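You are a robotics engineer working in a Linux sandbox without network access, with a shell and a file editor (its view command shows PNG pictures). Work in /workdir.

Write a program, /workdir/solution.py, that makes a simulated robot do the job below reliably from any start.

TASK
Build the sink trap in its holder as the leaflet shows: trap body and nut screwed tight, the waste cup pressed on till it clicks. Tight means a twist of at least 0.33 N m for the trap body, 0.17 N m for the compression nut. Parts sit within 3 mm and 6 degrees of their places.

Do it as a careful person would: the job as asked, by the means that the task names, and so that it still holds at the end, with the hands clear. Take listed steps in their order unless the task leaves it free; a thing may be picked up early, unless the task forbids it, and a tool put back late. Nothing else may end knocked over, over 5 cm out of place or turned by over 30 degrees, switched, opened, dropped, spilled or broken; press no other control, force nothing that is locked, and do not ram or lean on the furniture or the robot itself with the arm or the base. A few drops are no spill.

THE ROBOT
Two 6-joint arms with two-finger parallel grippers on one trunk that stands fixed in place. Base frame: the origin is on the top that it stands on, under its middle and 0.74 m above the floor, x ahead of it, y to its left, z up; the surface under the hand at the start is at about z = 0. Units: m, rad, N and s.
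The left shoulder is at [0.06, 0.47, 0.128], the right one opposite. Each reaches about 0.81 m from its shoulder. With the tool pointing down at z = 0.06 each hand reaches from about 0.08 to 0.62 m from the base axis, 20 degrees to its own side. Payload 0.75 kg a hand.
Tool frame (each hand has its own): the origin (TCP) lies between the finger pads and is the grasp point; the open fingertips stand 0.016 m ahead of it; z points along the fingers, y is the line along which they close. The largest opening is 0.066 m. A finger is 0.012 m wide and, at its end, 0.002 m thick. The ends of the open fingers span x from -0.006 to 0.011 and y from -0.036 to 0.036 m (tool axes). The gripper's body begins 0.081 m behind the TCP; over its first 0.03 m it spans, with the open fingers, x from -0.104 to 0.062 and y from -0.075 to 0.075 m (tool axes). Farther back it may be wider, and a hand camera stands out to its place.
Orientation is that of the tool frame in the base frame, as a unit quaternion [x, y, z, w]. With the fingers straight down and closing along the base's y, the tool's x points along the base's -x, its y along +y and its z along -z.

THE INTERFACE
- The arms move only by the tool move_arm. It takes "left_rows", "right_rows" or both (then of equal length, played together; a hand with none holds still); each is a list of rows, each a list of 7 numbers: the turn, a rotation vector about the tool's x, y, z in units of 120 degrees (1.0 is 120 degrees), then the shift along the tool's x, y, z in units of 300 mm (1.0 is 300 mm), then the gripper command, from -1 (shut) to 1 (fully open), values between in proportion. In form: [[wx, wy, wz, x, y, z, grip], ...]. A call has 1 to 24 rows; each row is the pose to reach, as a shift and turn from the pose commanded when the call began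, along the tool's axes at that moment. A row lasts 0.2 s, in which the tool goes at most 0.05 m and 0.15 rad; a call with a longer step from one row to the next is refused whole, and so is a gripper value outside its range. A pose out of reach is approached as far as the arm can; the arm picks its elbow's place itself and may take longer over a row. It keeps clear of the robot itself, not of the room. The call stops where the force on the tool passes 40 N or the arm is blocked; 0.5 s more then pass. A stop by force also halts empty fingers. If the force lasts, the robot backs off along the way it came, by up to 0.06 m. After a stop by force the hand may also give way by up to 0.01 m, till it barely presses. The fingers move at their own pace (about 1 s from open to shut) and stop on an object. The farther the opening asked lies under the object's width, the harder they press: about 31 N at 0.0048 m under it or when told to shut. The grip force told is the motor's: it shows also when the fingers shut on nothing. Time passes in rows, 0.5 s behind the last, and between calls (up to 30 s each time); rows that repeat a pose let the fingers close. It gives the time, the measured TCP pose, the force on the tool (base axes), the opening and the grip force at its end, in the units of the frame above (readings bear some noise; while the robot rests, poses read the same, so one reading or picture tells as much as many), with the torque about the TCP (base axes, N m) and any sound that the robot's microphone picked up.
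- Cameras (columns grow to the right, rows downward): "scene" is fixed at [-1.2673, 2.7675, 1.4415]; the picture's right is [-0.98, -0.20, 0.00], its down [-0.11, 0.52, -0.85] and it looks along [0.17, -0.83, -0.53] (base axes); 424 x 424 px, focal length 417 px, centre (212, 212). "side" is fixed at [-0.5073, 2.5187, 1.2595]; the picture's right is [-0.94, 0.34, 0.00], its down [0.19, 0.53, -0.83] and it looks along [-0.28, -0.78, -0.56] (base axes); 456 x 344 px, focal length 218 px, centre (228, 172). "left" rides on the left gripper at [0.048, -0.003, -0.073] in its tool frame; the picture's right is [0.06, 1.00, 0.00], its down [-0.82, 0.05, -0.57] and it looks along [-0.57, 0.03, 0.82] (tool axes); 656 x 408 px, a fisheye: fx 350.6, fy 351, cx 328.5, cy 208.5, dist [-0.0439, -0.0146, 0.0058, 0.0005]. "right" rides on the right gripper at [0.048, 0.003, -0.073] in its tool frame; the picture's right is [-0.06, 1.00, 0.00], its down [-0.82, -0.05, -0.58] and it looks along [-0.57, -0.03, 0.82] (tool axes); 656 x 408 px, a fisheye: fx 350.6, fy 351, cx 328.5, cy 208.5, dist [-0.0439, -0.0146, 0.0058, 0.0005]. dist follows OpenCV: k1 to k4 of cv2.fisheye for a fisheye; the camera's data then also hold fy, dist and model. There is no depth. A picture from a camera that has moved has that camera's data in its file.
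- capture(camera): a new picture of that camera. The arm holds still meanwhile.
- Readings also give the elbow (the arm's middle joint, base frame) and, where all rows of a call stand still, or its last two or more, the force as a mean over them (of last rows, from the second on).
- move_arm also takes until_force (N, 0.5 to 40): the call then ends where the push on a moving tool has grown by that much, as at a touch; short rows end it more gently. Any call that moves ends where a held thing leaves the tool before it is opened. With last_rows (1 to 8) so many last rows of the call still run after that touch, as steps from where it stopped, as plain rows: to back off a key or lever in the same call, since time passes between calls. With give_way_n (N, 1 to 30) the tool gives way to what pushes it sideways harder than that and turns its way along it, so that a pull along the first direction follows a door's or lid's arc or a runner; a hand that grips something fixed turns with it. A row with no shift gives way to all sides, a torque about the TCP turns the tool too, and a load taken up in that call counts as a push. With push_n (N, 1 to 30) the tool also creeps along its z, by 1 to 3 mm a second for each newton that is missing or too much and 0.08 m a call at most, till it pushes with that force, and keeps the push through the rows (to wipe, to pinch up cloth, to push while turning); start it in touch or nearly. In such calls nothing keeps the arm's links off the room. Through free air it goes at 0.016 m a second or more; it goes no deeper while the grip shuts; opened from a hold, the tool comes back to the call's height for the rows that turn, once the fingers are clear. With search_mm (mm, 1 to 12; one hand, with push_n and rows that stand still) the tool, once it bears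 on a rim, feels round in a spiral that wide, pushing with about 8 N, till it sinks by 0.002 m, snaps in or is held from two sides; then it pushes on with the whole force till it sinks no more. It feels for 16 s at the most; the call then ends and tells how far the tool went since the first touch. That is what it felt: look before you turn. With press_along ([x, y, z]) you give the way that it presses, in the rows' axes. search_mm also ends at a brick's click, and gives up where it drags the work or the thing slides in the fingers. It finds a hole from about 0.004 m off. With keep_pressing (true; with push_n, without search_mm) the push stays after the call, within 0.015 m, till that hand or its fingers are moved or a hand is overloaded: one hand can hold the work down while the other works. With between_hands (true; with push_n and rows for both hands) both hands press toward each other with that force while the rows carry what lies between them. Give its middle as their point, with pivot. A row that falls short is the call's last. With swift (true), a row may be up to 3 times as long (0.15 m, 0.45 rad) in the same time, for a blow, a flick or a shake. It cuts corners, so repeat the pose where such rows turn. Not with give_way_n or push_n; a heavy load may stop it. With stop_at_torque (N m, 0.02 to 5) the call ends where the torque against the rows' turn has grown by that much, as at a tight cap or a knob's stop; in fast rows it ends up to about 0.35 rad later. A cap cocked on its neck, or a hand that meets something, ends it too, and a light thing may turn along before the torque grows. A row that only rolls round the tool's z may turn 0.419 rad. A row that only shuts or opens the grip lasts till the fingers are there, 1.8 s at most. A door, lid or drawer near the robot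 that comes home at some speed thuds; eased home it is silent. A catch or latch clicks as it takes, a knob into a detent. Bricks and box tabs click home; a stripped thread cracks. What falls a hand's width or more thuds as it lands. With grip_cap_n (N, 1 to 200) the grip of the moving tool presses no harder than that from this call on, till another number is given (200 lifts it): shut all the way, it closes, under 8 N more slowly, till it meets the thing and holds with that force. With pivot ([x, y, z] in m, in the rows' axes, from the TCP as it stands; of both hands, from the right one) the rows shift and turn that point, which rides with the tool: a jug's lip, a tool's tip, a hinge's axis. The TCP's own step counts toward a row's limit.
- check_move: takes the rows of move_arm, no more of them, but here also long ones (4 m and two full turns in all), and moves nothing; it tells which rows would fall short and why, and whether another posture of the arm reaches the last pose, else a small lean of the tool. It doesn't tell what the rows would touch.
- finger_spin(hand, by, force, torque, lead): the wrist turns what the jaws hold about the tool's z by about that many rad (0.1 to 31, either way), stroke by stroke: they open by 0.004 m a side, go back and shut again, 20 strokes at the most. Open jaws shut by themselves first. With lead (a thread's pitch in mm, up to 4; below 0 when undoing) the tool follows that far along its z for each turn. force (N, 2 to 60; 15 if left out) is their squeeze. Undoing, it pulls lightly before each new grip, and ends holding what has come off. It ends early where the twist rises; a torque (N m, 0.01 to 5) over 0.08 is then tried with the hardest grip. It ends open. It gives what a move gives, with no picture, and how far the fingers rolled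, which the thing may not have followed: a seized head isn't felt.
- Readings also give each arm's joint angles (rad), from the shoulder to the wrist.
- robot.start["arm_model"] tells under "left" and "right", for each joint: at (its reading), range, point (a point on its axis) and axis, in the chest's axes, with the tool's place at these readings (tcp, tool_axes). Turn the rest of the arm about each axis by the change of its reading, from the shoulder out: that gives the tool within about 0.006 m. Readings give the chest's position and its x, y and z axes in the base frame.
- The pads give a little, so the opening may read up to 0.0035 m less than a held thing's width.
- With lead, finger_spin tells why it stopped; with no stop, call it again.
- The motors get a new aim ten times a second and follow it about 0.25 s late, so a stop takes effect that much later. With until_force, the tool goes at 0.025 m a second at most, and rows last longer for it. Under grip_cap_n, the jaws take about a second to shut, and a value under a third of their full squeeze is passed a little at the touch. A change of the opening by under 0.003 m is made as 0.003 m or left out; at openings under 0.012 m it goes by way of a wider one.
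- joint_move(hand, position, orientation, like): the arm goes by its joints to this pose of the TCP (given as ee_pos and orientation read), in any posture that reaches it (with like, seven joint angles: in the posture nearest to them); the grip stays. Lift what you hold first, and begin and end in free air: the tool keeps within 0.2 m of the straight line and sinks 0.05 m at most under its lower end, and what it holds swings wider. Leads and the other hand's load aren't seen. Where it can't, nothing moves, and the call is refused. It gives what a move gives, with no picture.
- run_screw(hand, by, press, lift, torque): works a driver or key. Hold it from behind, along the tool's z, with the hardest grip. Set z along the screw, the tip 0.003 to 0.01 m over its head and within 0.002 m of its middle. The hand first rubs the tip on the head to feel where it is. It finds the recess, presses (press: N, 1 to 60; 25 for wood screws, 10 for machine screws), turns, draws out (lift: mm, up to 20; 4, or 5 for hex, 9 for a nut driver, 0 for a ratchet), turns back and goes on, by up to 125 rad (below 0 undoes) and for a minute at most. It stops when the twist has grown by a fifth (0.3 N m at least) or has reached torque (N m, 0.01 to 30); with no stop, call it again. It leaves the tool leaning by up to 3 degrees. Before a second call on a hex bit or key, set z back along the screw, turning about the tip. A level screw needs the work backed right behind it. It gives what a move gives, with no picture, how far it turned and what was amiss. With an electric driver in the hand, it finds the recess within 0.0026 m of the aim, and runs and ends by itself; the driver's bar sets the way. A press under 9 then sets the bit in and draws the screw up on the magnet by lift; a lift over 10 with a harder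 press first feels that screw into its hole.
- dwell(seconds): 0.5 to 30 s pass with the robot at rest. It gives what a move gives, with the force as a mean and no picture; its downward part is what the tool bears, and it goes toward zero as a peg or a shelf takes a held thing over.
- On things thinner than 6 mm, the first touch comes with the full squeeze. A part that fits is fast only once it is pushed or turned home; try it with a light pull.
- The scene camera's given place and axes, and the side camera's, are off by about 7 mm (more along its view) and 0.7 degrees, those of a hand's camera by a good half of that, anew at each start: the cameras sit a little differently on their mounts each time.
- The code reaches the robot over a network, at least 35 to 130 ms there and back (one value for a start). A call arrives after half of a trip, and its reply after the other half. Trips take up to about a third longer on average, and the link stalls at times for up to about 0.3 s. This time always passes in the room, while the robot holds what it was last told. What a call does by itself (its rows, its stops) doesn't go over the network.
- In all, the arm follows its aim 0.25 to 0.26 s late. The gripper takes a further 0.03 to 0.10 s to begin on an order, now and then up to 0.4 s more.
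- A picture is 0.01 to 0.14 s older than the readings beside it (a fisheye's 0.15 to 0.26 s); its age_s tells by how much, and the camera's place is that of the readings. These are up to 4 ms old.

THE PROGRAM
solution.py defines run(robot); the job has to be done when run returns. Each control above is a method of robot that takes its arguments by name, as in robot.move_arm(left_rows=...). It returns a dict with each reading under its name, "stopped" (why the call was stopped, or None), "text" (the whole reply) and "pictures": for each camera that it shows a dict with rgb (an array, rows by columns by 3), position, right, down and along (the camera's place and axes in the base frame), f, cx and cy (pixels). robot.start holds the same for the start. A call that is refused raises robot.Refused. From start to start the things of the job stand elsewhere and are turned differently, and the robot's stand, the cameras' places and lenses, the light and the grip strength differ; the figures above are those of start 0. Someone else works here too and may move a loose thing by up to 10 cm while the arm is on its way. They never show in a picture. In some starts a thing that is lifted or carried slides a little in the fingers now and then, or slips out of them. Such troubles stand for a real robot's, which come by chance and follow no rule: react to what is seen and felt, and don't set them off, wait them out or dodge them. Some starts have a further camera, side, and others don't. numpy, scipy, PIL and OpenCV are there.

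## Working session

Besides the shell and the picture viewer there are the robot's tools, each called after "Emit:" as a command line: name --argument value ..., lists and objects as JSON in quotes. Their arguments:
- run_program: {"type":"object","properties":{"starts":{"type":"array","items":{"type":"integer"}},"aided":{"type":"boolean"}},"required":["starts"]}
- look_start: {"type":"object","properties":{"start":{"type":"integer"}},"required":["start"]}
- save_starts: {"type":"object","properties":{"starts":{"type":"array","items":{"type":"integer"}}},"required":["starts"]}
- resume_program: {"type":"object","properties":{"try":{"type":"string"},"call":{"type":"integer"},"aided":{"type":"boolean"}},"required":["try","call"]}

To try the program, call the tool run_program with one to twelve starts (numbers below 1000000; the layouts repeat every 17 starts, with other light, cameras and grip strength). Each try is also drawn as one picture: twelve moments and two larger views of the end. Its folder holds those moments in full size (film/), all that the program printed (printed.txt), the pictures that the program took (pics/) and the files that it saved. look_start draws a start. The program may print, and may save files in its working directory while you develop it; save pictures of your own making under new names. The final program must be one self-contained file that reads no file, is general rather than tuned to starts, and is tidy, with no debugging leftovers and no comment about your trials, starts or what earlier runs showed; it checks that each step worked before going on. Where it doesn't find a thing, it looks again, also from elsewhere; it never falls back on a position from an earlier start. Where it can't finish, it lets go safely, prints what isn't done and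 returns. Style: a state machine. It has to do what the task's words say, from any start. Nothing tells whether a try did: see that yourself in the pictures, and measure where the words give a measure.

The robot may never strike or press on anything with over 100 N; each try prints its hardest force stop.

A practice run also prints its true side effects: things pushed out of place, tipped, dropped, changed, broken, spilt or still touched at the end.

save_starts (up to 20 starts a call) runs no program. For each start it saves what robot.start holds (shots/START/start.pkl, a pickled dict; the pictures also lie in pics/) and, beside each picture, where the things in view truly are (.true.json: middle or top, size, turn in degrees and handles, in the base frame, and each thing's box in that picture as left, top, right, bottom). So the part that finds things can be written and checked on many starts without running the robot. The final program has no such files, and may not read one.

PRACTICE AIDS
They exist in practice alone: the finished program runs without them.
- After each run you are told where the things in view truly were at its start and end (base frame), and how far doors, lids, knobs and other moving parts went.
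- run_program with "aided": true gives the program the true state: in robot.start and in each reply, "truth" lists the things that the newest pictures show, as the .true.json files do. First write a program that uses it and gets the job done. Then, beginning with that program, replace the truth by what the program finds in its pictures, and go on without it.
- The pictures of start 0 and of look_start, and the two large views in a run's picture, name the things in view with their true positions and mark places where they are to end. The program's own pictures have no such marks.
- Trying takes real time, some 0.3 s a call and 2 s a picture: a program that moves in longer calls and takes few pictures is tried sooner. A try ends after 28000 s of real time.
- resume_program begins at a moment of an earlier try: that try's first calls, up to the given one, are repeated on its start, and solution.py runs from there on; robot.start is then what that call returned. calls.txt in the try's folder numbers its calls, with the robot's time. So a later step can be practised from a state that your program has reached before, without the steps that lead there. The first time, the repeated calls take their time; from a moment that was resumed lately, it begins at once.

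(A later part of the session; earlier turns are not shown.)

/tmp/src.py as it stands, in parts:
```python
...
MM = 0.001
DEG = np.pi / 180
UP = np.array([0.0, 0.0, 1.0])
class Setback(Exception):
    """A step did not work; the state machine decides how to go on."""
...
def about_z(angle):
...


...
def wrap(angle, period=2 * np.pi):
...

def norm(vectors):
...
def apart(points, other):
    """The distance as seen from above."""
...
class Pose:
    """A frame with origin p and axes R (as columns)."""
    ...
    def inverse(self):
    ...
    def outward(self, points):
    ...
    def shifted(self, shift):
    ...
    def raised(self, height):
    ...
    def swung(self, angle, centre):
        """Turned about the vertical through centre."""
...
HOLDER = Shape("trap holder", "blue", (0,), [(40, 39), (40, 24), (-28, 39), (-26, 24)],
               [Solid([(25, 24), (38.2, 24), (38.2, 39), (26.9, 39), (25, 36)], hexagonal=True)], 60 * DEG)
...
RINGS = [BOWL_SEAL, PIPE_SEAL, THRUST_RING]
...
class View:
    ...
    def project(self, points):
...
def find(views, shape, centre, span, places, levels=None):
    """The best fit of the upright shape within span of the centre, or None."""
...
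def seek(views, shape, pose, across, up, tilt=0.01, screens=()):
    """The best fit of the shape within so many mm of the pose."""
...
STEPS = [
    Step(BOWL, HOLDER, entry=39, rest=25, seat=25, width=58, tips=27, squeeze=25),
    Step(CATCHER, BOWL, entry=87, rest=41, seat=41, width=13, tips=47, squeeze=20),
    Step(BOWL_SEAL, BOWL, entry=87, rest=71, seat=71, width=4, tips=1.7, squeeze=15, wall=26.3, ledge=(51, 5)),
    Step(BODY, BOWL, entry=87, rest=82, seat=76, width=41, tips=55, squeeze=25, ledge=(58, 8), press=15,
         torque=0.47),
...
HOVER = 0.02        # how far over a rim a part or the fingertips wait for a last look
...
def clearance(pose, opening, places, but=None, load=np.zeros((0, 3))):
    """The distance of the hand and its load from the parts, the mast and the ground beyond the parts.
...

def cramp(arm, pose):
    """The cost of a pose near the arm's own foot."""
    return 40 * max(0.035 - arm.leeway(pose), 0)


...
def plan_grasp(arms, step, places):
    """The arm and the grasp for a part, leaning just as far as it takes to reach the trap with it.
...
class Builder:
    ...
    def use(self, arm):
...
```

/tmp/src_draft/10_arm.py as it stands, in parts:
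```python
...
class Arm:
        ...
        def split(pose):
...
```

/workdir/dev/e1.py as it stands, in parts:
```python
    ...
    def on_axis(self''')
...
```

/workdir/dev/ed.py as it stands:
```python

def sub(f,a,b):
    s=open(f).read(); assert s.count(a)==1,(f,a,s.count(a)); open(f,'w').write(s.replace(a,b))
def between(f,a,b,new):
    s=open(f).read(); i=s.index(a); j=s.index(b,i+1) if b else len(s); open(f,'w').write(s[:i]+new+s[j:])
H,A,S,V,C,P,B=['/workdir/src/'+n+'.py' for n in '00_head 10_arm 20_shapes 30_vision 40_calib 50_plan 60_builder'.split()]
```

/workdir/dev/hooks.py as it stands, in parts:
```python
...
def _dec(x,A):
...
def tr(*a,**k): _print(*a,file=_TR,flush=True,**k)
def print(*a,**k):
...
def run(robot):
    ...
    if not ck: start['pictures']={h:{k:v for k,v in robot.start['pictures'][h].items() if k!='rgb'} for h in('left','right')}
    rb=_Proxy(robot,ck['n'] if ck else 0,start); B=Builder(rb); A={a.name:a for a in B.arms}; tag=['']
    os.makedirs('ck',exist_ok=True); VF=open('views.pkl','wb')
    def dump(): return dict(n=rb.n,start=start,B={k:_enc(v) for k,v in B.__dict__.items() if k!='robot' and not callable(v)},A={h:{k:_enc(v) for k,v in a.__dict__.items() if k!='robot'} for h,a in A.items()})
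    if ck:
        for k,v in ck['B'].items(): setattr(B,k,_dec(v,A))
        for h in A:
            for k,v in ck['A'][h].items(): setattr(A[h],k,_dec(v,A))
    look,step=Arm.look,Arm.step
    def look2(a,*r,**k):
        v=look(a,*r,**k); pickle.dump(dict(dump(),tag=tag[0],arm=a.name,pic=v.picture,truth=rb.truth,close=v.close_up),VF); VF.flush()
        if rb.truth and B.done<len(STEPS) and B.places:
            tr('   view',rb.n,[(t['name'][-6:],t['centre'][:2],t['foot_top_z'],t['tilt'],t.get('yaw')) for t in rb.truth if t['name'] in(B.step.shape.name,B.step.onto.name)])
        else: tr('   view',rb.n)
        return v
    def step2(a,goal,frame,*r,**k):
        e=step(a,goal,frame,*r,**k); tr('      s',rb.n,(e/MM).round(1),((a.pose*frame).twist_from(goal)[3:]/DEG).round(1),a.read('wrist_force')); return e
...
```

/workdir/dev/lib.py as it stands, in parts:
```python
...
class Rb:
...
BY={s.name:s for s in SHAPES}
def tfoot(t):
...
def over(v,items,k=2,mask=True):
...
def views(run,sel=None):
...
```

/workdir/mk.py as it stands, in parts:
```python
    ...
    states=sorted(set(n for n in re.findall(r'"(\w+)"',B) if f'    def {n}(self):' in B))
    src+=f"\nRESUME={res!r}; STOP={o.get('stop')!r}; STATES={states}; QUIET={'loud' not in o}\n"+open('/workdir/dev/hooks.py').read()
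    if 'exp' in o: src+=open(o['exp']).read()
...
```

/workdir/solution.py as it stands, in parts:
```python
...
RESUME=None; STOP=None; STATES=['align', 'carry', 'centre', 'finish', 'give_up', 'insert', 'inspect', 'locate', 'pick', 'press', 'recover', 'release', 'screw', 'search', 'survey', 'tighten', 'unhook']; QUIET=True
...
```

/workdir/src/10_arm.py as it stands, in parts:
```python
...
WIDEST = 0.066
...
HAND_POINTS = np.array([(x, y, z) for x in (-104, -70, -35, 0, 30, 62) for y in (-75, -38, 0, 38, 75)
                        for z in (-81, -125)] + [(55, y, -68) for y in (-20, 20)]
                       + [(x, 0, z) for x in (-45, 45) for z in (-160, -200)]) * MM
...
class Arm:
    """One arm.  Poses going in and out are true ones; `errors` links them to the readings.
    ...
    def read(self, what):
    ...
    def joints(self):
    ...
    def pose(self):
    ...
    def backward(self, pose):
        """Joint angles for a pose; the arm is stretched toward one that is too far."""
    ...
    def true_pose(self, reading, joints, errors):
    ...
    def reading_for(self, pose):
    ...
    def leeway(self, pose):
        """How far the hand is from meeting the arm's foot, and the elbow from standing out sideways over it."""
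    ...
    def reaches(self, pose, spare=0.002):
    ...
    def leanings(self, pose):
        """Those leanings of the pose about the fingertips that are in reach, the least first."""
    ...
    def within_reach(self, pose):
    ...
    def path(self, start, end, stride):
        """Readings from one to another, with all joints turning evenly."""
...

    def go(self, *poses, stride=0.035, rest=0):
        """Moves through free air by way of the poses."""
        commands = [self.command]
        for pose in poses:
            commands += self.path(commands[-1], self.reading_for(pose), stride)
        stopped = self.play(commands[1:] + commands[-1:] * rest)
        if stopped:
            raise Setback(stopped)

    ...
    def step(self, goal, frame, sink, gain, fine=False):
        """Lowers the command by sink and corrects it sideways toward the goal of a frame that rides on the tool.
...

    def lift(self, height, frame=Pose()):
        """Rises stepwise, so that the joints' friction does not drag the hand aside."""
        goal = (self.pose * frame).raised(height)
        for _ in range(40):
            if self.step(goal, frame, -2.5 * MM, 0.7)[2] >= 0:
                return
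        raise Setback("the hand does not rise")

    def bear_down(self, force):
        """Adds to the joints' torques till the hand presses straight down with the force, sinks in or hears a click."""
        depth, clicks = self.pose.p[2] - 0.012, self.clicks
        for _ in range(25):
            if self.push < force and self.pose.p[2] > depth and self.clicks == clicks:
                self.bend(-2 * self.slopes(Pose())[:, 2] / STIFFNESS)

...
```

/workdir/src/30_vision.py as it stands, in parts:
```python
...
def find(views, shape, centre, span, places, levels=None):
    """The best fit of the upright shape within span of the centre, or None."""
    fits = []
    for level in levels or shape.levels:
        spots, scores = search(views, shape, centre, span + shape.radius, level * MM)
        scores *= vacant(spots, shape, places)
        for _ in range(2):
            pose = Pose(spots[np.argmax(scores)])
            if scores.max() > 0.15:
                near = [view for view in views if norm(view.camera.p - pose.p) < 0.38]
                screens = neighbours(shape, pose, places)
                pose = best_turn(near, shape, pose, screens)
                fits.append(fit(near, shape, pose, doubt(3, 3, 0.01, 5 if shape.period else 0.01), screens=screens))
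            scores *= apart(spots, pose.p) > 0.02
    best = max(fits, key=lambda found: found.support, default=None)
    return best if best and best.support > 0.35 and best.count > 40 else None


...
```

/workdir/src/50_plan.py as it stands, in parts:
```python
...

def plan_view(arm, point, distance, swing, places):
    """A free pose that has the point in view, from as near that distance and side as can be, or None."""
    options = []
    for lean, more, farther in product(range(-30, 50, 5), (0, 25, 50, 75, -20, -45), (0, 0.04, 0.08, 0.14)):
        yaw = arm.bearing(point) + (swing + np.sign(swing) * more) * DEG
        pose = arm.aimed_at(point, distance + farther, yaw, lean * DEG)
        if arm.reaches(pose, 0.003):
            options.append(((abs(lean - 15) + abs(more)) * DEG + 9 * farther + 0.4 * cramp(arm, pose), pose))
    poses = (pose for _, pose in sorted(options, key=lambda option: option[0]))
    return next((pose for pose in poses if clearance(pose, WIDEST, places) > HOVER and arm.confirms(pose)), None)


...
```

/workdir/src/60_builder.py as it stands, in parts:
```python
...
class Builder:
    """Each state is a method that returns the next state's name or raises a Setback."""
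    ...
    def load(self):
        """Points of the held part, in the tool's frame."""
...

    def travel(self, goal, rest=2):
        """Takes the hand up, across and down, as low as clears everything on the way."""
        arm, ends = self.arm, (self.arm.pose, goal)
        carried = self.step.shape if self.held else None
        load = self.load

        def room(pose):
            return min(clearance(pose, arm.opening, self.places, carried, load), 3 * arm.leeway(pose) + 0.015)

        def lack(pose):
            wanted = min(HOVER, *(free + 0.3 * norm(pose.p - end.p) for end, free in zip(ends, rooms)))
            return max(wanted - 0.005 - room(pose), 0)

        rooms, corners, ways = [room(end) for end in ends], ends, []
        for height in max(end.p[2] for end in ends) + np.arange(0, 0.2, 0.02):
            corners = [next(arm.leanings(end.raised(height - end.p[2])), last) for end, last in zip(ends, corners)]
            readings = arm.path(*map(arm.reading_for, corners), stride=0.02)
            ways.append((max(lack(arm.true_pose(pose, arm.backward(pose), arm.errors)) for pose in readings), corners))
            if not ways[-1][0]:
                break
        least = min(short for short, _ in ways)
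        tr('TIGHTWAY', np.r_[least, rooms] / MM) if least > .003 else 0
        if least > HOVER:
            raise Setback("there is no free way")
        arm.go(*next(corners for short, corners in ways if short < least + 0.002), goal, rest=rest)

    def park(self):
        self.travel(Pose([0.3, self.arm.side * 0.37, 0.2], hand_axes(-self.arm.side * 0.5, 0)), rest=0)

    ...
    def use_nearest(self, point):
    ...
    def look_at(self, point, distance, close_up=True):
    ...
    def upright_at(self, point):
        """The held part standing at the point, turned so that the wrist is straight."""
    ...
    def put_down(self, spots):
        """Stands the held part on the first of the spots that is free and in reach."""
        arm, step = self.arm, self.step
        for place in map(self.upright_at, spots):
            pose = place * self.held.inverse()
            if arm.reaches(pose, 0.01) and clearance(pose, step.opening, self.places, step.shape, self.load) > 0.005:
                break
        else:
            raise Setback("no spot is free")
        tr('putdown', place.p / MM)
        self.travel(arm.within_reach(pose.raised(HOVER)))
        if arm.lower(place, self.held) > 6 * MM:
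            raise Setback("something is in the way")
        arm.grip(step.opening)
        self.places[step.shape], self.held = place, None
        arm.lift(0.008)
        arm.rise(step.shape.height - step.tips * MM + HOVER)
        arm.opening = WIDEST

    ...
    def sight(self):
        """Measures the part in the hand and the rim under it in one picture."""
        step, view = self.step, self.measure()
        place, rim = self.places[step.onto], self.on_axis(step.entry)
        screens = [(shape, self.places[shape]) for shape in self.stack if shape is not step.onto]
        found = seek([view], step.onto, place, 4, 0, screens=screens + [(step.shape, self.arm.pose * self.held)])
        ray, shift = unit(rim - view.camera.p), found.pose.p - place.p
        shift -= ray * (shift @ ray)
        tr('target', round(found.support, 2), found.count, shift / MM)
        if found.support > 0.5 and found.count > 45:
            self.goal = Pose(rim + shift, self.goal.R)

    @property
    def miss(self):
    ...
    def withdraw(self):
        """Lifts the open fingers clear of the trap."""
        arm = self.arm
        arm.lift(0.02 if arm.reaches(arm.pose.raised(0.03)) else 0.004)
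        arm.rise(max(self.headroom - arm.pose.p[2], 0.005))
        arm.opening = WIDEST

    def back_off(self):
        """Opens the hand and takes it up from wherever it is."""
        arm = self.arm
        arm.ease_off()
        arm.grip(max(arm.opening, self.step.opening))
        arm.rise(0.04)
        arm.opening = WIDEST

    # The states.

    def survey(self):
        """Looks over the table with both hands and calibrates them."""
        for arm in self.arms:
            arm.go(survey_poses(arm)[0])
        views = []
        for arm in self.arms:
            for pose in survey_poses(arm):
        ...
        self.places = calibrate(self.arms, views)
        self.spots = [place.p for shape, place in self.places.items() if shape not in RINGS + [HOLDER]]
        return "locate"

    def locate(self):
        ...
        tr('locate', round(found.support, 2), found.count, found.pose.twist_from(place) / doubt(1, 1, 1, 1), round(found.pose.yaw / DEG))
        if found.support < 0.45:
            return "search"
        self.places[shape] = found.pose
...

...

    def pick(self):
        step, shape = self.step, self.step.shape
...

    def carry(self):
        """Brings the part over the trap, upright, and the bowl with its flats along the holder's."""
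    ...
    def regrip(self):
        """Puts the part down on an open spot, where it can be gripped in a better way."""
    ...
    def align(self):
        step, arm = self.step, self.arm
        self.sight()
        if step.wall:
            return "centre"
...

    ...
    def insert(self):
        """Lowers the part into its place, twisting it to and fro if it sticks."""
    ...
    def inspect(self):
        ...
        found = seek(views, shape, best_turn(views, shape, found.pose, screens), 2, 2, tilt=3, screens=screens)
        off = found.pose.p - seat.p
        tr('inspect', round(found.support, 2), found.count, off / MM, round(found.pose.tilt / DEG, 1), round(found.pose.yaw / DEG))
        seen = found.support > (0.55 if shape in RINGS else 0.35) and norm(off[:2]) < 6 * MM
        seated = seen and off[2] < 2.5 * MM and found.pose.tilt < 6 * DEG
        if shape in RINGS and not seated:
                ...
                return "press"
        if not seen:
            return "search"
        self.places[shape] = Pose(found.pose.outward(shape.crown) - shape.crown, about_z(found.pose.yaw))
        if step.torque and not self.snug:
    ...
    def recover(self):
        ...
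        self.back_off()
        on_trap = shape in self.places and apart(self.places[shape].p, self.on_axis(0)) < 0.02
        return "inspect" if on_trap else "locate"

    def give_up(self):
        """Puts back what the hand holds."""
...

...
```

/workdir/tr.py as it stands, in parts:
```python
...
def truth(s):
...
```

```bash
cd /workdir/dev; cat > h3.py <<'P'
from lib import *
import sys
ims=[]
for run,tag in (('039_start113','1inspect'),('039_start111','9inspect'),('039_start110','9inspect')):
    vs=views(run,[tag])[-2:]; B=vs[0].B; step=B.step; shape=step.shape
    seat = Pose(B.on_axis(step.seat), B.goal.R)
    screens = [(other, B.places[other]) for other in B.stack]
    found = seek(vs, shape, seat.raised(4 * MM), 4, 8, screens=screens)
    found = seek(vs, shape, found.pose, 2, 2, tilt=3, screens=screens)
    o=seek(vs,step.onto,B.places[step.onto],4,2,screens=screens[:-1]+[(shape,seat)])
    print(run,found.support,found.pose.p,'onto',B.places[step.onto].p,o.pose.p,o.support,[(t['centre'],t['foot_top_z'],t['tilt']) for n,t in vs[0].T.items() if n in(shape.name,step.onto.name)])
    for v in vs:
        im=over(v,[(shape,found.pose),(step.onto,B.places[step.onto])],k=2,mask=False); u=(v.project(found.pose.p+shape.crown*.7)*2).astype(int)
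        ims.append(im[u[1]-130:u[1]+130,u[0]-130:u[0]+130])
cv2.imwrite('/tmp/a.png',np.vstack([np.hstack(ims[0::2]),np.hstack(ims[1::2])])[...,::-1])
P
python3 h3.py
```

```text
039_start113 0.6197805529195716 [ 0.1945 -0.0527  0.0396] onto [ 0.1953 -0.0481  0.0248] [ 0.1956 -0.0493  0.0248] 0.7326594709650522 [([0.194, -0.05, 0.056], [0.025, 0.087], 0), ([0.194, -0.05, 0.071], [0.041, 0.1], 0)]
039_start111 0.3722543585840142 [0.3283 0.0632 0.1943] onto [0.3281 0.0676 0.1701] [0.3287 0.0653 0.172 ] 0.4752476190938587 [([0.32, 0.065, 0.208], [0.192, 0.223], 0), ([0.321, 0.065, 0.191], [0.171, 0.21], 0)]
039_start110 0.4092724648909385 [ 0.3544 -0.0028  0.1936] onto [ 0.3558 -0.0011  0.1701] [ 0.3532 -0.0008  0.1707] 0.47620768867143715 [([0.355, -0.004, 0.208], [0.192, 0.223], 0), ([0.355, -0.003, 0.191], [0.171, 0.21], 0)]
```

View /tmp/a.png

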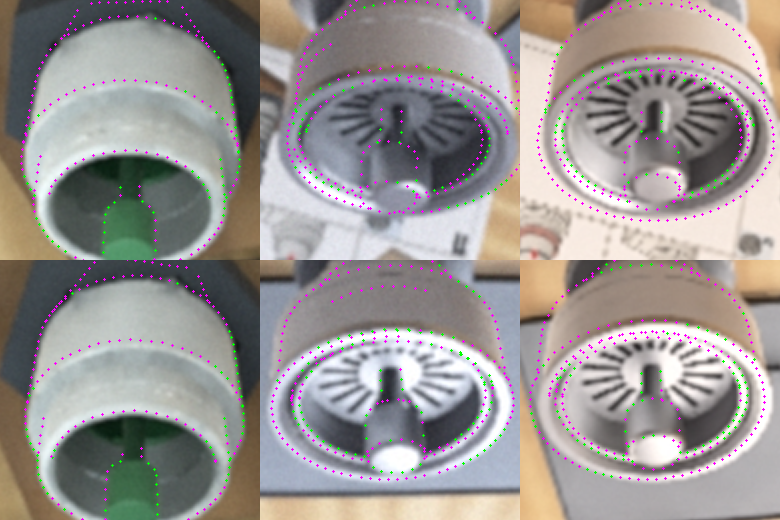

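```bash
cd /workdir; python3 - <<'P'
import glob,re
for f in sorted(glob.glob('runs/03[69]*/trace.txt')):
    o=[]
    for l in open(f):
        w=l.replace('[',' ').replace(']',' ').split()
        if l.startswith('stroke'): o.append('%d'%round(100*float(w[6])))
        if l.startswith('hard'): o.append('H%d'%float(w[1]))
        if l.startswith('tighten'): o.append(w[3].split('/')[0])
        if l.startswith('turned'): o.append('T%d |'%float(w[4]))
    print(f[5:17],' '.join(o))
P
```

```text
036_start100 4 4 9 7 7 7 -1 H28 12 20 30 31 33 37 38 49 44 55 53 T-7 |
036_start101 7 8 6 8 11 8 -7 H33 12 19 27 25 31 33 39 44 55 48 T-7 | 3 4 6 9 4 7 -3 H32 10 11 18 15 24 30 20 24 19 24 28 30 T-10 |
036_start102 7 5 9 3 10 9 -1 H29 10 10 18 18 25 1 12 30 33 39 40 44 40 7 6 7 5 13 16 18 23 26 30 35 44 48 45 54 48 T-29 | 5 8 6 6 8 3 0 H29 12 16 19 24 24 28 25 30 28 T-6 |
036_start103 
036_start104 8 3 7 8 6 10 -4 H31 12 19 37 52 55 T-1 | 7 7 3 8 6 8 -1 H31 9 15 21 25 27 31 28 T-5 |
036_start105 
036_start106 6 8 12 7 6 11 -4 H32 9 15 19 16 24 28 31 36 43 46 56 51 T-9 |
036_start107 6 6 9 8 4 7 -1 H28 9 15 14 15 18 30 33 39 43 47 47 T-8 | 6 5 10 6 5 9 -1 H28 10 22 22 19 21 24 30 18 28 25 27 32 30 T-10 |
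039_start108 7 12 8 7 10 5 0 H32 20 27 30 23 39 45 49 48 T-5 |
039_start109 3 7 8 8 9 5 -3 H32 9 12 13 15 25 25 36 40 47 41 52 50 T-9 | 5 4 2 11 4 10 -4 H32 6 9 17 24 27 28 24 28 24 26 28 25 30 28 T-10 |
039_start110 4 9 10 7 6 8 -7 H32 8 7 8 5 5 6 10 6 5 8 9 6 8 9 6 10 7 13 13 17 21 20 23 31 39 39 43 41 23 36 33 32 35 35 32 37 T-40 | -4 H33 11 23 24 33 28 40 55 50 T-5 | 4 4 -1 8 6 5 -3 H33 12 17 21 19 25 24 23 31 32 T-7 |
039_start111 8 9 7 7 7 11 1 H32 9 15 28 31 32 44 47 50 T-5 | 5 6 6 5 8 2 4 H32 14 18 21 23 23 22 25 25 26 28 27 27 28 28 T-12 |
039_start112 3 4 6 7 7 6 3 H32 13 9 15 19 27 31 28 31 32 34 39 41 40 11 7 6 13 11 14 17 21 20 28 30 35 43 45 47 49 T-30 | 8 6 6 2 4 6 -3 H33 11 17 23 26 21 26 26 28 25 30 28 T-8 |
039_start113 8 5 4 11 13 10 -4 H31 8 14 17 25 25 35 30 28 40 37 52 48 T-10 |
039_start114 8 8 10 5 8 7 -5 H32 9 14 28 33 38 34 38 43 48 47 T-8 | 6 8 6 10 4 8 1 H32 15 18 22 21 28 20 27 24 27 28 26 28 25 24 30 30 T-12 |
039_start117 8 3 12 9 7 9 0 H32 10 22 26 17 25 28 37 43 48 47 T-8 |
```

```bash
cd /workdir/dev; cat > e1.py <<'P'
from ed import *
between(A,'    def lift(self','    def bear_down','''    def lift(self, height, frame=Pose()):
        """Rises stepwise as far as the reach allows, so that the joints' friction does not drag the hand aside."""
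        goal = (self.pose * frame).raised(height)
        for _ in range(40):
            if self.step(goal, frame, -2.5 * MM, 0.7)[2] >= 0 or not self.reaches(self.pose.raised(0.006), 0):
                break

''')
sub(B,'''        arm.lift(0.02 if arm.reaches(arm.pose.raised(0.03)) else 0.004)
''','''        arm.lift(0.02)
''')
sub(B,'''        if found.support < 0.45:
            return "search"''','''        if found.support < (0.45 if shape in RINGS else 0.35):
            return "search"''')
sub(V,'best.support > 0.35 and','best.support > 0.3 and')
sub(B,'''        off = found.pose.p - seat.p
''','''        off = found.pose.outward(shape.crown) - seat.outward(shape.crown)
''')
sub(B,'''(0.55 if shape in RINGS else 0.35) and norm(off[:2]) < 6 * MM
        seated = seen and off[2] < 2.5 * MM''','''(0.55 if shape in RINGS else 0.3) and norm(off[:2]) < 7 * MM
        seated = seen and off[2] < 3 * MM''')
sub(B,'''        if not seen:
            return "search"
''','''        if not seen:
            return "search" if self.visits["find_trap"] else "find_trap"
''')
sub(B,'''        if found.support > 0.5 and found.count > 45:
            self.goal = Pose(rim + shift, self.goal.R)
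''','''        if found.support > 0.5 and found.count > 45:
            self.goal = Pose(rim + shift, self.goal.R)
        return found.support > 0.3
''')
sub(B,'''"""Measures the part in the hand and the rim under it in one picture."""''','''"""Measures the part in the hand and the rim under it in one picture; tells whether that rim is there."""''')
sub(B,'''        self.sight()
        if step.wall:''','''        if not self.sight() and not self.visits["find_trap"]:
            self.put_down([self.places[step.shape].p] + self.spots)
            return "find_trap"
        if step.wall:''')
sub(B,'''    def pick(self):''','''    def find_trap(self):
        """Looks where the holder stands now; what is built in it has gone along."""
        last = self.places[HOLDER]
        loose = {shape: place for shape, place in self.places.items() if apart(place.p, last.p) > 0.02}
        self.use_nearest(last.p)
        found = find(self.look_at(last.p + HOLDER.crown, 0.25), HOLDER, last.p, 0.15, loose)
        if not found:
            raise Setback("the holder is not in sight")
        tr('trap', round(found.support, 2), (found.pose.p - last.p) / MM, wrap(found.pose.yaw - last.yaw, HOLDER.period) / DEG)
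        angle, shift = wrap(found.pose.yaw - last.yaw, HOLDER.period), (found.pose.p - last.p) * [1, 1, 0]
        for shape in self.places.keys() - loose.keys():
            self.places[shape] = self.places[shape].swung(angle, last.p).shifted(shift)
        return self.resume()

    def pick(self):''')
between(B,'''        on_trap = shape in self.places''','''    def give_up''','''        return self.resume()

''')
sub(B,'''    # The states.
''','''    def resume(self):
        """The state in which to go on with an empty hand."""
        place = self.places.get(self.step.shape)
        return "inspect" if place and apart(place.p, self.on_axis(0)) < 0.02 else "locate"

    # The states.
''')
P
python3 e1.py; cd ..; cat > dev/x1.py <<'P'

def experiment(B,rb):
    roll=Arm.roll
    def roll2(a,angle,**k):
        r=roll(a,angle,**k)
        if abs(angle)<2*DEG:
            T=[a.read('wrist_torque')[2]]
            for _ in range(3): roll(a,0); T.append(a.read('wrist_torque')[2])
            rb.capture(camera='scene')
            tr('Y %.2f q%.1f c%.1f F%.0f'%(np.mean(T),a.joints[5]/DEG,a.backward(a.command)[5]/DEG,a.push),[(t['name'][-4:],t.get('yaw'),t['tilt']) for t in rb.truth if t['name'] in('trap holder','trap bowl','trap body','compression nut')])
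        return r
    Arm.roll=roll2
    STEPS[7].torque=.45; STEPS[3].torque=.6
    B.run(pickle.load(open(RESUME,'rb'))['state'])
P
./mk.py from=039_start117:589_7locate stop=8locate exp=dev/x1.py
```

```text
resume /workdir/runs/039_start117/ck/589_7locate.pkl
```

Emit:
resume_program --try "039_start117" --call 589 --aided true

```text
start 117: the program ran to its end; ended at 773 s after 91 calls; force stops 0; side effects: none; picture: runs/040_start117/film.png
truly, at the start (base frame, m): trap holder middle [0.384, 0.018, 0.02], turned 17.0 degrees; trap bowl middle [0.418, 0.346, 0.035], turned -87.0 degrees; sediment catcher middle [0.424, 0.226, 0.034], turned -87.0 degrees; bowl seal middle [0.339, 0.222, 0.015], turned -87.0 degrees; inlet pipe middle [0.435, -0.2, 0.041], turned -90.0 degrees; pipe seal middle [0.35, -0.2, 0.016], turned -90.0 degrees; thrust ring middle [0.27, -0.2, 0.015], turned -90.0 degrees; strainer basket middle [0.357, -0.31, 0.02], turned -90.0 degrees; trap body middle [0.329, 0.348, 0.038], turned -125.0 degrees; compression nut middle [0.181, -0.355, 0.014], turned 67.0 degrees; waste cup middle [0.435, -0.31, 0.024], turned -90.0 degrees; black parts tray middle [0.355, -0.265, 0.008], turned -90.0 degrees; grey parts tray middle [0.346, 0.282, 0.008], turned -87.0 degrees; sink trap leaflet middle [0.65, -0.034, 0.133], turned -95.0 degrees
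truly, at the end (base frame, m): trap holder middle [0.384, 0.018, 0.02], turned 17.0 degrees; trap bowl middle [0.384, 0.018, 0.056], turned -166.0 degrees; sediment catcher middle [0.384, 0.018, 0.071], turned -124.0 degrees; bowl seal middle [0.384, 0.019, 0.073], turned -134.0 degrees; inlet pipe middle [0.384, 0.018, 0.15], turned -71.0 degrees; pipe seal middle [0.384, 0.018, 0.148], turned -40.0 degrees; thrust ring middle [0.384, 0.017, 0.154], turned -49.0 degrees; strainer basket middle [0.357, -0.31, 0.02], turned -90.0 degrees; trap body middle [0.394, 0.021, 0.11], turned 16.0 degrees; compression nut middle [0.18, -0.354, 0.014], turned 52.0 degrees; waste cup middle [0.435, -0.31, 0.024], turned -90.0 degrees; grey parts tray middle [0.346, 0.282, 0.008], turned -87.0 degrees; black parts tray middle [0.355, -0.265, 0.008], turned -90.0 degrees; yellow t-shirt middle [0.448, -0.576, 0.036], its own corners (two of the hem, then the upper outer ends) [[0.412, -0.52, 0.006], [0.427, -0.559, 0.006], [0.398, -0.654, 0.009], [0.541, -0.538, 0.005]], the middle of its top edge [0.493, -0.655, 0.013], 25% lying open; washing basket middle [0.46, -0.568, 0.038], turned 180.0 degrees
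END 7give_up 680
```

```bash
cd /workdir; grep -v '^ *s \|view' runs/040*/trace.txt | cut -c1-200 | head -20
```

```text
== 7locate call 589 t 0
locate 0.59 315 [ 0.7   1.19 -2.74  0.   -0.   -0.  ] 0
== 7pick call 595 t 700.1
pick right lean 15 0.58 145 [-0.12 -0.04  0.  ]
held 0.0502 0.58 [ 0.24 -0.1  -1.59  0.59  0.26 -1.35]
== 7carry call 613 t 715.9
== 7regrip call 613 t 715.9
compression nut, regrip: no spot is free
== 7recover call 613 t 715.9
held 0.0502 0.58 [-0.02  0.01 -0.05  0.01  0.02  0.23]
== 7carry call 619 t 720.5
== 7regrip call 619 t 720.5
compression nut, regrip: no spot is free
== 7recover call 619 t 720.5
held 0.0502 0.62 [-0.01  0.02 -0.02 -0.05 -0.06  0.06]
== 7carry call 625 t 725.3
== 7regrip call 625 t 725.3
compression nut, regrip: no spot is free
== 7recover call 625 t 725.3
held 0.0502 0.65 [-0.   -0.    0.   -0.04 -0.01  0.07]
```

```bash
cd /workdir; python3 - <<'P'
s=open('dev/hooks.py').read()
s=s.replace("    look,step=Arm.look","""    if ck and not B.spots:
        import glob
        c0=pickle.load(open(sorted(glob.glob(os.path.dirname(RESUME)+'/*_0locate.pkl'))[0],'rb'))
        B.spots=[p.p for s,p in _dec(c0['B']['places'],A).items() if s not in RINGS+[HOLDER]]
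    look,step=Arm.look""")
open('dev/hooks.py','w').write(s)
P
./mk.py from=039_start117:589_7locate stop=8locate exp=dev/x1.py
```

```text
resume /workdir/runs/039_start117/ck/589_7locate.pkl
```

Emit:
resume_program --try "039_start117" --call 589 --aided true

```text
start 117: the program ran to its end; ended at 950 s after 278 calls; force stops 0; side effects: none; picture: runs/041_start117/film.png
truly, at the start (base frame, m): trap holder middle [0.384, 0.018, 0.02], turned 17.0 degrees; trap bowl middle [0.418, 0.346, 0.035], turned -87.0 degrees; sediment catcher middle [0.424, 0.226, 0.034], turned -87.0 degrees; bowl seal middle [0.339, 0.222, 0.015], turned -87.0 degrees; inlet pipe middle [0.435, -0.2, 0.041], turned -90.0 degrees; pipe seal middle [0.35, -0.2, 0.016], turned -90.0 degrees; thrust ring middle [0.27, -0.2, 0.015], turned -90.0 degrees; strainer basket middle [0.357, -0.31, 0.02], turned -90.0 degrees; trap body middle [0.329, 0.348, 0.038], turned -125.0 degrees; compression nut middle [0.181, -0.355, 0.014], turned 67.0 degrees; waste cup middle [0.435, -0.31, 0.024], turned -90.0 degrees; black parts tray middle [0.355, -0.265, 0.008], turned -90.0 degrees; grey parts tray middle [0.346, 0.282, 0.008], turned -87.0 degrees; sink trap leaflet middle [0.65, -0.034, 0.133], turned -95.0 degrees
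truly, at the end (base frame, m): trap holder middle [0.384, 0.018, 0.02], turned 17.0 degrees; trap bowl middle [0.384, 0.018, 0.056], turned -166.0 degrees; bowl seal middle [0.384, 0.019, 0.073], turned -134.0 degrees; inlet pipe middle [0.384, 0.018, 0.15], turned -71.0 degrees; thrust ring middle [0.384, 0.017, 0.154], turned -49.0 degrees; strainer basket middle [0.357, -0.31, 0.02], turned -90.0 degrees; trap body middle [0.394, 0.021, 0.11], turned 16.0 degrees; compression nut middle [0.18, -0.356, 0.014], turned -39.0 degrees; waste cup middle [0.435, -0.31, 0.024], turned -90.0 degrees; grey parts tray middle [0.346, 0.282, 0.008], turned -87.0 degrees; black parts tray middle [0.355, -0.265, 0.008], turned -90.0 degrees; yellow t-shirt middle [0.448, -0.576, 0.036], its own corners (two of the hem, then the upper outer ends) [[0.412, -0.52, 0.006], [0.427, -0.559, 0.006], [0.398, -0.654, 0.009], [0.541, -0.538, 0.005]], the middle of its top edge [0.493, -0.655, 0.013], 25% lying open; washing basket middle [0.46, -0.568, 0.038], turned 180.0 degrees
END 7give_up 867
```

```bash
cd /workdir; grep -v '^ *s \|view\|^tighten\|^stroke' runs/041*/trace.txt | cut -c1-160 | head -70
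```

```text
== 7locate call 589 t 0
locate 0.58 314 [ 0.71  1.21 -3.07  0.   -0.   -0.  ] 0
== 7pick call 595 t 700.1
pick right lean 15 0.57 146 [-0.04  0.    0.  ]
held 0.0505 0.5 [ 0.43 -0.45 -1.92  1.09 -0.38 -2.29]
== 7carry call 615 t 717.2
== 7regrip call 615 t 717.2
putdown [ 188.76 -353.65    1.19]
== 7locate call 629 t 731.2
locate 0.58 318 [-1.41 -0.05 -1.73 -0.   -0.   -0.  ] -13
== 7pick call 635 t 736.8
pick right lean 15 0.64 146 [-0.17 -0.06 -0.  ]
held 0.0511 0.53 [ 0.06 -0.   -0.98  1.45 -0.05 -3.16]
== 7carry call 653 t 752.5
== 7regrip call 653 t 752.5
putdown [ 188.76 -353.65    1.19]
== 7locate call 667 t 766.2
locate 0.54 317 [-1.02 -0.25 -1.85  0.   -0.   -0.  ] -25
== 7pick call 673 t 771.8
pick right lean 15 0.67 146 [ 0.36 -0.19 -0.  ]
held 0.0503 0.55 [ 0.02 -0.25 -0.89  0.71  0.07 -0.19]
== 7carry call 692 t 788.2
== 7regrip call 692 t 788.2
putdown [ 188.76 -353.65    1.19]
== 7locate call 707 t 802.6
locate 0.62 317 [-0.24  0.11 -2.46  0.   -0.    0.  ] -39
== 7pick call 713 t 808.1
pick right lean 15 0.64 146 [0.04 0.27 0.  ]
held 0.0511 0.51 [ 0.28  0.19 -1.39 -0.08 -0.13  2.67]
== 7carry call 731 t 823.6
== 7regrip call 731 t 823.6
putdown [ 188.76 -353.65    1.19]
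== 7locate call 744 t 836.4
locate 0.56 318 [-1.31 -1.03 -1.15 -0.   -0.    0.  ] -57
== 7pick call 750 t 841.9
pick right lean 15 0.65 145 [ 0.19 -0.04 -0.  ]
held 0.0502 0.58 [-0.32 -0.3  -0.47  0.23  0.1  -0.24]
== 7carry call 768 t 857.6
== 7regrip call 768 t 857.6
putdown [ 188.76 -353.65    1.19]
== 7locate call 783 t 871.9
locate 0.61 318 [-1.32 -0.38 -1.56 -0.   -0.    0.  ] -72
== 7pick call 789 t 877.5
pick right lean 15 0.65 146 [ 0.24  0.08 -0.  ]
held 0.0509 0.55 [-0.01  0.71 -0.91  0.99  0.29 -0.66]
== 7carry call 808 t 893.9
== 7regrip call 808 t 893.9
putdown [ 188.76 -353.65    1.19]
== 7locate call 822 t 907.5
locate 0.62 318 [-0.23  0.59 -2.37  0.   -0.   -0.  ] -86
== 7pick call 828 t 913.1
pick right lean 15 0.65 145 [-0.15 -0.54  0.  ]
held 0.0503 0.57 [ 0.04 -0.75 -1.63  0.29  0.21 -0.68]
== 7carry call 848 t 929.9
== 7regrip call 848 t 929.9
putdown [ 188.76 -353.65    1.19]
== 7give_up call 863 t 944.4
Not done: compression nut, waste cup, strainer basket
```

```bash
cd /workdir/dev; cat > e1.py <<'P'
from ed import *
between(B,'        for place in map(self.upright_at, spots):','''            if arm.reaches(pose, 0.01) and''','''        for spot, swing in product(spots, np.array([0, 30, -30, 60, -60, 90, -90, 120, -120]) * DEG):
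            place = self.upright_at(spot).swung(swing, spot)
            pose = place * self.held.inverse()
''')
sub(B,'''        self.spots = [place.p for shape, place in self.places.items() if shape not in RINGS + [HOLDER]]
''','''        self.spots = level_spots(self.places)
''')
sub(P,'''def cramp(''','''def level_spots(places):
    """Where a part can be put down once the spot is free: where parts stand, and before and behind the holder."""
    return ([place.p for shape, place in places.items() if shape not in RINGS + [HOLDER]]
            + [places[HOLDER].p + [way, 0, 0] for way in (-0.14, 0.14)])


def cramp(''')
P
python3 e1.py; sed -i "s/B.spots=\[p.p for s,p in \(_dec(c0\['B'\]\['places'\],A)\).*/B.spots=level_spots(\1)/" hooks.py; cat > p3.py <<'P'
from lib import *
import sys
st=pickle.load(open('/workdir/shots/0/start.pkl','rb')); rng=np.random.default_rng(int(sys.argv[1])); MOVE=int(sys.argv[1])>0
LOG=[]
def tr(*a): 
    if a[0]=='TIGHTWAY': LOG.append('T%d'%a[1][0])
import lib; lib.tr=tr
def go(a,*poses,**k):
    r=a.reading_for(poses[-1]); a.reply=dict(a.reply); a.reply[a.name+'_ee_pos']=r.p; a.reply[a.name+'_orientation']=Rotation.from_matrix(r.R).as_quat(); a.reply[a.name+'_joint angles']=np.insert(a.backward(r),2,0); a.command=r
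    if not a.reaches(poses[-1],-.003): LOG.append('OOR')
Arm.go=go; Arm.grip=lambda a,o,f=0:setattr(a,'opening',o); Arm.lower=lambda a,g,f=Pose(),**k:(go(a,g*f.inverse()),0)[1]; Arm.lift=lambda a,h,f=None:go(a,a.pose.raised(h)); Arm.look=lambda *a:1
for s in range(17):
    T=truth(s); B=Builder(Rb(st)); B.places={BY[n]:tfoot(t) for n,t in T.items() if n in BY}; B.spots=level_spots(B.places)
    out=[];t0=time.time()
    for k,step in enumerate(STEPS):
        B.done=k; sh=step.shape; LOG.clear()
        if sh in B.places:
            while MOVE and sh not in RINGS:
                p=B.places[sh].shifted(about_z(rng.uniform(0,7))@[rng.uniform(.05,.1),0,0])
                if all(apart(p.p,q.p)>sh.radius+o.radius+.02 for o,q in B.places.items() if o is not sh) and min(apart(p.p,a.shoulder) for a in B.arms)>.14 and p.p[0]>.1: B.places[sh]=p; break
            p0=B.places[sh].p
            try:
              for it in range(3):
                p=B.places[sh].p; B.use_nearest(p); n=len(B.look_at(p+sh.height/2*UP,.18))
                if n<2: LOG.append('views%d'%n)
                arm,g=plan_grasp(B.arms,step,B.places); B.use(arm)
                rise = sh.height - step.tips * MM + HOVER
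                B.travel(arm.within_reach(g.shifted(g.R[:, 2] * rise / g.R[2, 2]))); arm.go(g); arm.opening=step.width*MM
                B.held=arm.pose.inverse()*B.places[sh]; arm.lift(.008); arm.rise(HOVER)
                if B.carry()=='align': break
                B.regrip(); LOG.append('->%d,%d'%tuple(B.places[sh].p[:2]/MM))
              else: LOG.append('LOOP')
            except Setback as e: LOG.append(str(e).upper())
            if LOG: out.append(f'{k}({p0[0]*1000:.0f},{p0[1]*1000:.0f}):'+' '.join(LOG))
        B.places[sh]=Pose(B.on_axis(step.rest)); B.held=None; B.arm.opening=WIDEST
    print(s,*out)
P
python3 p3.py 0; python3 p3.py 1
```

```text
0
1 3(200,391):->340,179 7(163,-365):->328,-262
2
3 5(236,-156):T10 6(156,-161):T17 T20 THERE IS NO FREE WAY 7(173,-270):T15
4 7(123,-327):->395,-204
5
6 7(101,-311):->391,-147
7
8
9
10
11 7(173,-378):->334,-234
12 7(173,-366):->406,-233
13
14
15 7(181,-355):->435,-200
16
0
1
2
3 5(236,-156):T10 6(156,-161):T17 T20 THERE IS NO FREE WAY 7(173,-366):->321,-151
4
5
6
7 3(177,382):->353,189
8
9
10
11
12 7(142,-325):->406,-233
13
14 7(128,-345):->385,-150
15
16
```

```bash
cd /workdir/dev; sed -e 's/for s in range(17):/for s in [3]:/' p3.py > p4.py; python3 - <<'P'
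s=open('p4.py').read()
s=s.replace("LOG.append('T%d'%a[1][0])","""
        L=sys._getframe(1).f_locals; arm=L['arm']; B=L['self']; print('step',B.done,sys._getframe(2).f_code.co_name,a[1],[(round(s*1000)) for s,_ in L['ways']])
        c=L['ways'][0][1]
        for r in arm.path(*map(arm.reading_for, c), stride=0.06):
            P=r.outward(HAND_POINTS); print('   ',(r.p*1000).round(),(arm.backward(r)/DEG).round(),'cl',round(1000*clearance(r,arm.opening,B.places,L['carried'],L['load'])),'lw',round(1000*arm.leeway(r)),'mast',round(1000*(np.hypot(P[:,0]-.03,P[:,1]).min()-.06)))
""")
open('p4.py','w').write(s)
P
python3 p4.py 0 | sed -n '1,200p' | awk '/^step 6/{c++} c>=1' | head -36
```

```text
step 6 look_at [17.3065 24.0183 32.3629] [26, 26, 25, 24, 22, 22, 21, 19, 18, 17]
    [192.  48. 244.] [76. 29. 46. -0. 91.  4.] cl 5 lw 251 mast 5
    [173.  14. 256.] [77. 21. 57. -1. 90. 10.] cl -7 lw 213 mast -7
    [156. -24. 263.] [79. 12. 68. -2. 89. 16.] cl -11 lw 173 mast -10
    [140. -66. 263.] [80.  4. 79. -3. 87. 22.] cl -5 lw 131 mast -5
    [ 126. -111.  258.] [82. -4. 90. -4. 86. 28.] cl 9 lw 88 mast 9
    [ 114. -158.  246.] [ 83. -13. 101.  -5.  85.  34.] cl 32 lw 45 mast 32
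    [ 105. -205.  228.] [ 85. -21. 112.  -6.  84.  41.] cl 61 lw 3 mast 61
step 6 carry [20.7069 49.919   8.9589] [36, 35, 33, 31, 30, 27, 26, 24, 22, 21]
    [ 159. -129.  242.] [ 81.  -6.  95. -12.  84.  62.] cl 29 lw 81 mast 29
    [162. -98. 249.] [ 80.  -0.  87. -11.  85.  54.] cl 11 lw 109 mast 11
    [166. -67. 254.] [80.  5. 79. -9. 87. 46.] cl -5 lw 137 mast -5
    [170. -38. 256.] [79. 11. 72. -8. 88. 39.] cl -15 lw 165 mast -15
    [175. -10. 256.] [79. 16. 64. -6. 89. 31.] cl -21 lw 192 mast -21
    [179.  16. 253.] [78. 22. 56. -5. 90. 23.] cl -20 lw 218 mast -20
    [184.  40. 248.] [78. 27. 49. -3. 91. 15.] cl -13 lw 243 mast -13
    [189.  61. 241.] [77. 32. 41. -2. 93.  8.] cl -3 lw 267 mast -3
    [193.  81. 233.] [76. 38. 33. -0. 94.  0.] cl 9 lw 289 mast 9
step 7 carry [15.5798 26.8711  6.1583] [20, 21, 20, 18, 18, 18, 17, 16, 16, 16]
    [ 175. -237.  248.] [ 77. -18. 106. -17.  95.  82.] cl 94 lw 22 mast 94
    [ 177. -206.  254.] [ 77. -13. 101. -15.  94.  74.] cl 75 lw 44 mast 75
    [ 180. -175.  259.] [ 77.  -9.  95. -14.  93.  67.] cl 56 lw 66 mast 56
    [ 182. -144.  263.] [ 77.  -4.  89. -12.  92.  59.] cl 40 lw 89 mast 40
    [ 184. -113.  264.] [ 77.   0.  84. -11.  91.  52.] cl 26 lw 111 mast 26
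    [186. -83. 265.] [77.  5. 78. -9. 90. 45.] cl 14 lw 134 mast 14
    [188. -53. 264.] [77.  9. 72. -8. 89. 37.] cl 4 lw 156 mast 4
    [189. -25. 262.] [76. 14. 67. -6. 88. 30.] cl -2 lw 179 mast -2
    [190.   3. 258.] [76. 18. 61. -5. 87. 22.] cl -5 lw 200 mast -5
    [191.  30. 253.] [76. 23. 55. -3. 86. 15.] cl -5 lw 222 mast -5
    [192.  56. 248.] [76. 27. 50. -2. 85.  7.] cl -1 lw 242 mast -1
    [193.  80. 241.] [76. 31. 44. -0. 85. -0.] cl 6 lw 262 mast 6
3 6(156,-161):THERE IS NO FREE WAY
```

```bash
cd /workdir/dev; cat > e1.py <<'P'
from ed import *
between(B,'    def travel(self','    def park(self','''    def travel(self, goal, rest=2):
        carried = self.step.shape if self.held else None
        self.arm.go(*plan_way(self.arm, goal, self.places, carried, self.load), goal, rest=rest)

''')
sub(P,'''def plan_view(''','''def plan_way(arm, goal, places, carried, load):
    """The corners of a way up, across and down that is as low as clears everything, bowed round the mast if need be."""
    def room(pose):
        return min(clearance(pose, arm.opening, places, carried, load), 3 * arm.leeway(pose) + 0.015)

    def lack(pose):
        wanted = min(HOVER, *(free + 0.3 * norm(pose.p - end.p) for end, free in zip(ends, rooms)))
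        return max(wanted - 0.005 - room(pose), 0)

    first, last = ends = arm.pose, goal
    rooms, ways = [room(end) for end in ends], []
    for height, bow in product(max(first.p[2], last.p[2]) + np.arange(0, 0.2, 0.02), (0, 8 * DEG)):
        first, last = (next(arm.leanings(end.raised(height - end.p[2])), low) for end, low in zip(ends, (first, last)))
        across = arm.between(first, last)
        middle = across[(len(across) - 1) // 2].swung(arm.side * bow, arm.shoulder)
        ways.append((max(map(lack, arm.between(first, middle) + arm.between(middle, last))), (first, middle, last)))
        if not ways[-1][0]:
            break
    least = min(short for short, _ in ways)
    tr('TIGHTWAY', np.r_[least, rooms] / MM) if least > .003 else 0
    if least > HOVER:
        raise Setback("there is no free way")
    return next(corners for short, corners in ways if short < least + 0.002)


def plan_view(''')
sub(A,'''    def go(self''','''    def between(self, start, end):
        """Poses on the way from one to another."""
        readings = self.path(self.reading_for(start), self.reading_for(end), 0.02)
        return [self.true_pose(reading, self.backward(reading), self.errors) for reading in readings]

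    def go(self''')
P
python3 e1.py; for i in 0 1 2 3 4; do python3 p3.py $i | grep ':' | grep 'T[0-9]\|[A-Z][A-Z]\|views' ; echo; done
```

```text
3 7(111,-333):->321,-151 9(167,-271):T4

3 9(162,-294):T6
```

```bash
cd /workdir; ./mk.py from=039_start117:589_7locate stop=8locate exp=dev/x1.py
```

```text
resume /workdir/runs/039_start117/ck/589_7locate.pkl
```

Emit:
resume_program --try "039_start117" --call 589 --aided true

```text
start 117: the program ran to its end; ended at 1072 s after 384 calls; force stops 0; side effects: none; picture: runs/042_start117/film.png
truly, at the start (base frame, m): trap holder middle [0.384, 0.018, 0.02], turned 17.0 degrees; trap bowl middle [0.418, 0.346, 0.035], turned -87.0 degrees; sediment catcher middle [0.424, 0.226, 0.034], turned -87.0 degrees; bowl seal middle [0.339, 0.222, 0.015], turned -87.0 degrees; inlet pipe middle [0.435, -0.2, 0.041], turned -90.0 degrees; pipe seal middle [0.35, -0.2, 0.016], turned -90.0 degrees; thrust ring middle [0.27, -0.2, 0.015], turned -90.0 degrees; strainer basket middle [0.357, -0.31, 0.02], turned -90.0 degrees; trap body middle [0.329, 0.348, 0.038], turned -125.0 degrees; compression nut middle [0.181, -0.355, 0.014], turned 67.0 degrees; waste cup middle [0.435, -0.31, 0.024], turned -90.0 degrees; black parts tray middle [0.355, -0.265, 0.008], turned -90.0 degrees; grey parts tray middle [0.346, 0.282, 0.008], turned -87.0 degrees; sink trap leaflet middle [0.65, -0.034, 0.133], turned -95.0 degrees
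truly, at the end (base frame, m): trap holder middle [0.384, 0.018, 0.02], turned 17.0 degrees; trap bowl middle [0.384, 0.018, 0.056], turned -166.0 degrees; bowl seal middle [0.384, 0.019, 0.073], turned -138.0 degrees; inlet pipe middle [0.384, 0.018, 0.15], turned -79.0 degrees; strainer basket middle [0.357, -0.31, 0.02], turned -90.0 degrees; trap body middle [0.394, 0.02, 0.11], turned 8.0 degrees; compression nut middle [0.384, 0.018, 0.147], turned -18.0 degrees; waste cup middle [0.435, -0.31, 0.024], turned -90.0 degrees; black parts tray middle [0.355, -0.265, 0.008], turned -90.0 degrees; yellow t-shirt middle [0.448, -0.576, 0.036], its own corners (two of the hem, then the upper outer ends) [[0.412, -0.52, 0.006], [0.427, -0.559, 0.006], [0.398, -0.654, 0.009], [0.541, -0.538, 0.005]], the middle of its top edge [0.493, -0.655, 0.013], 25% lying open; washing basket middle [0.46, -0.568, 0.038], turned 180.0 degrees; grey parts tray middle [0.346, 0.282, 0.008], turned -87.0 degrees; sink trap leaflet middle [0.65, -0.034, 0.133], turned -95.0 degrees
END 8locate 973
```

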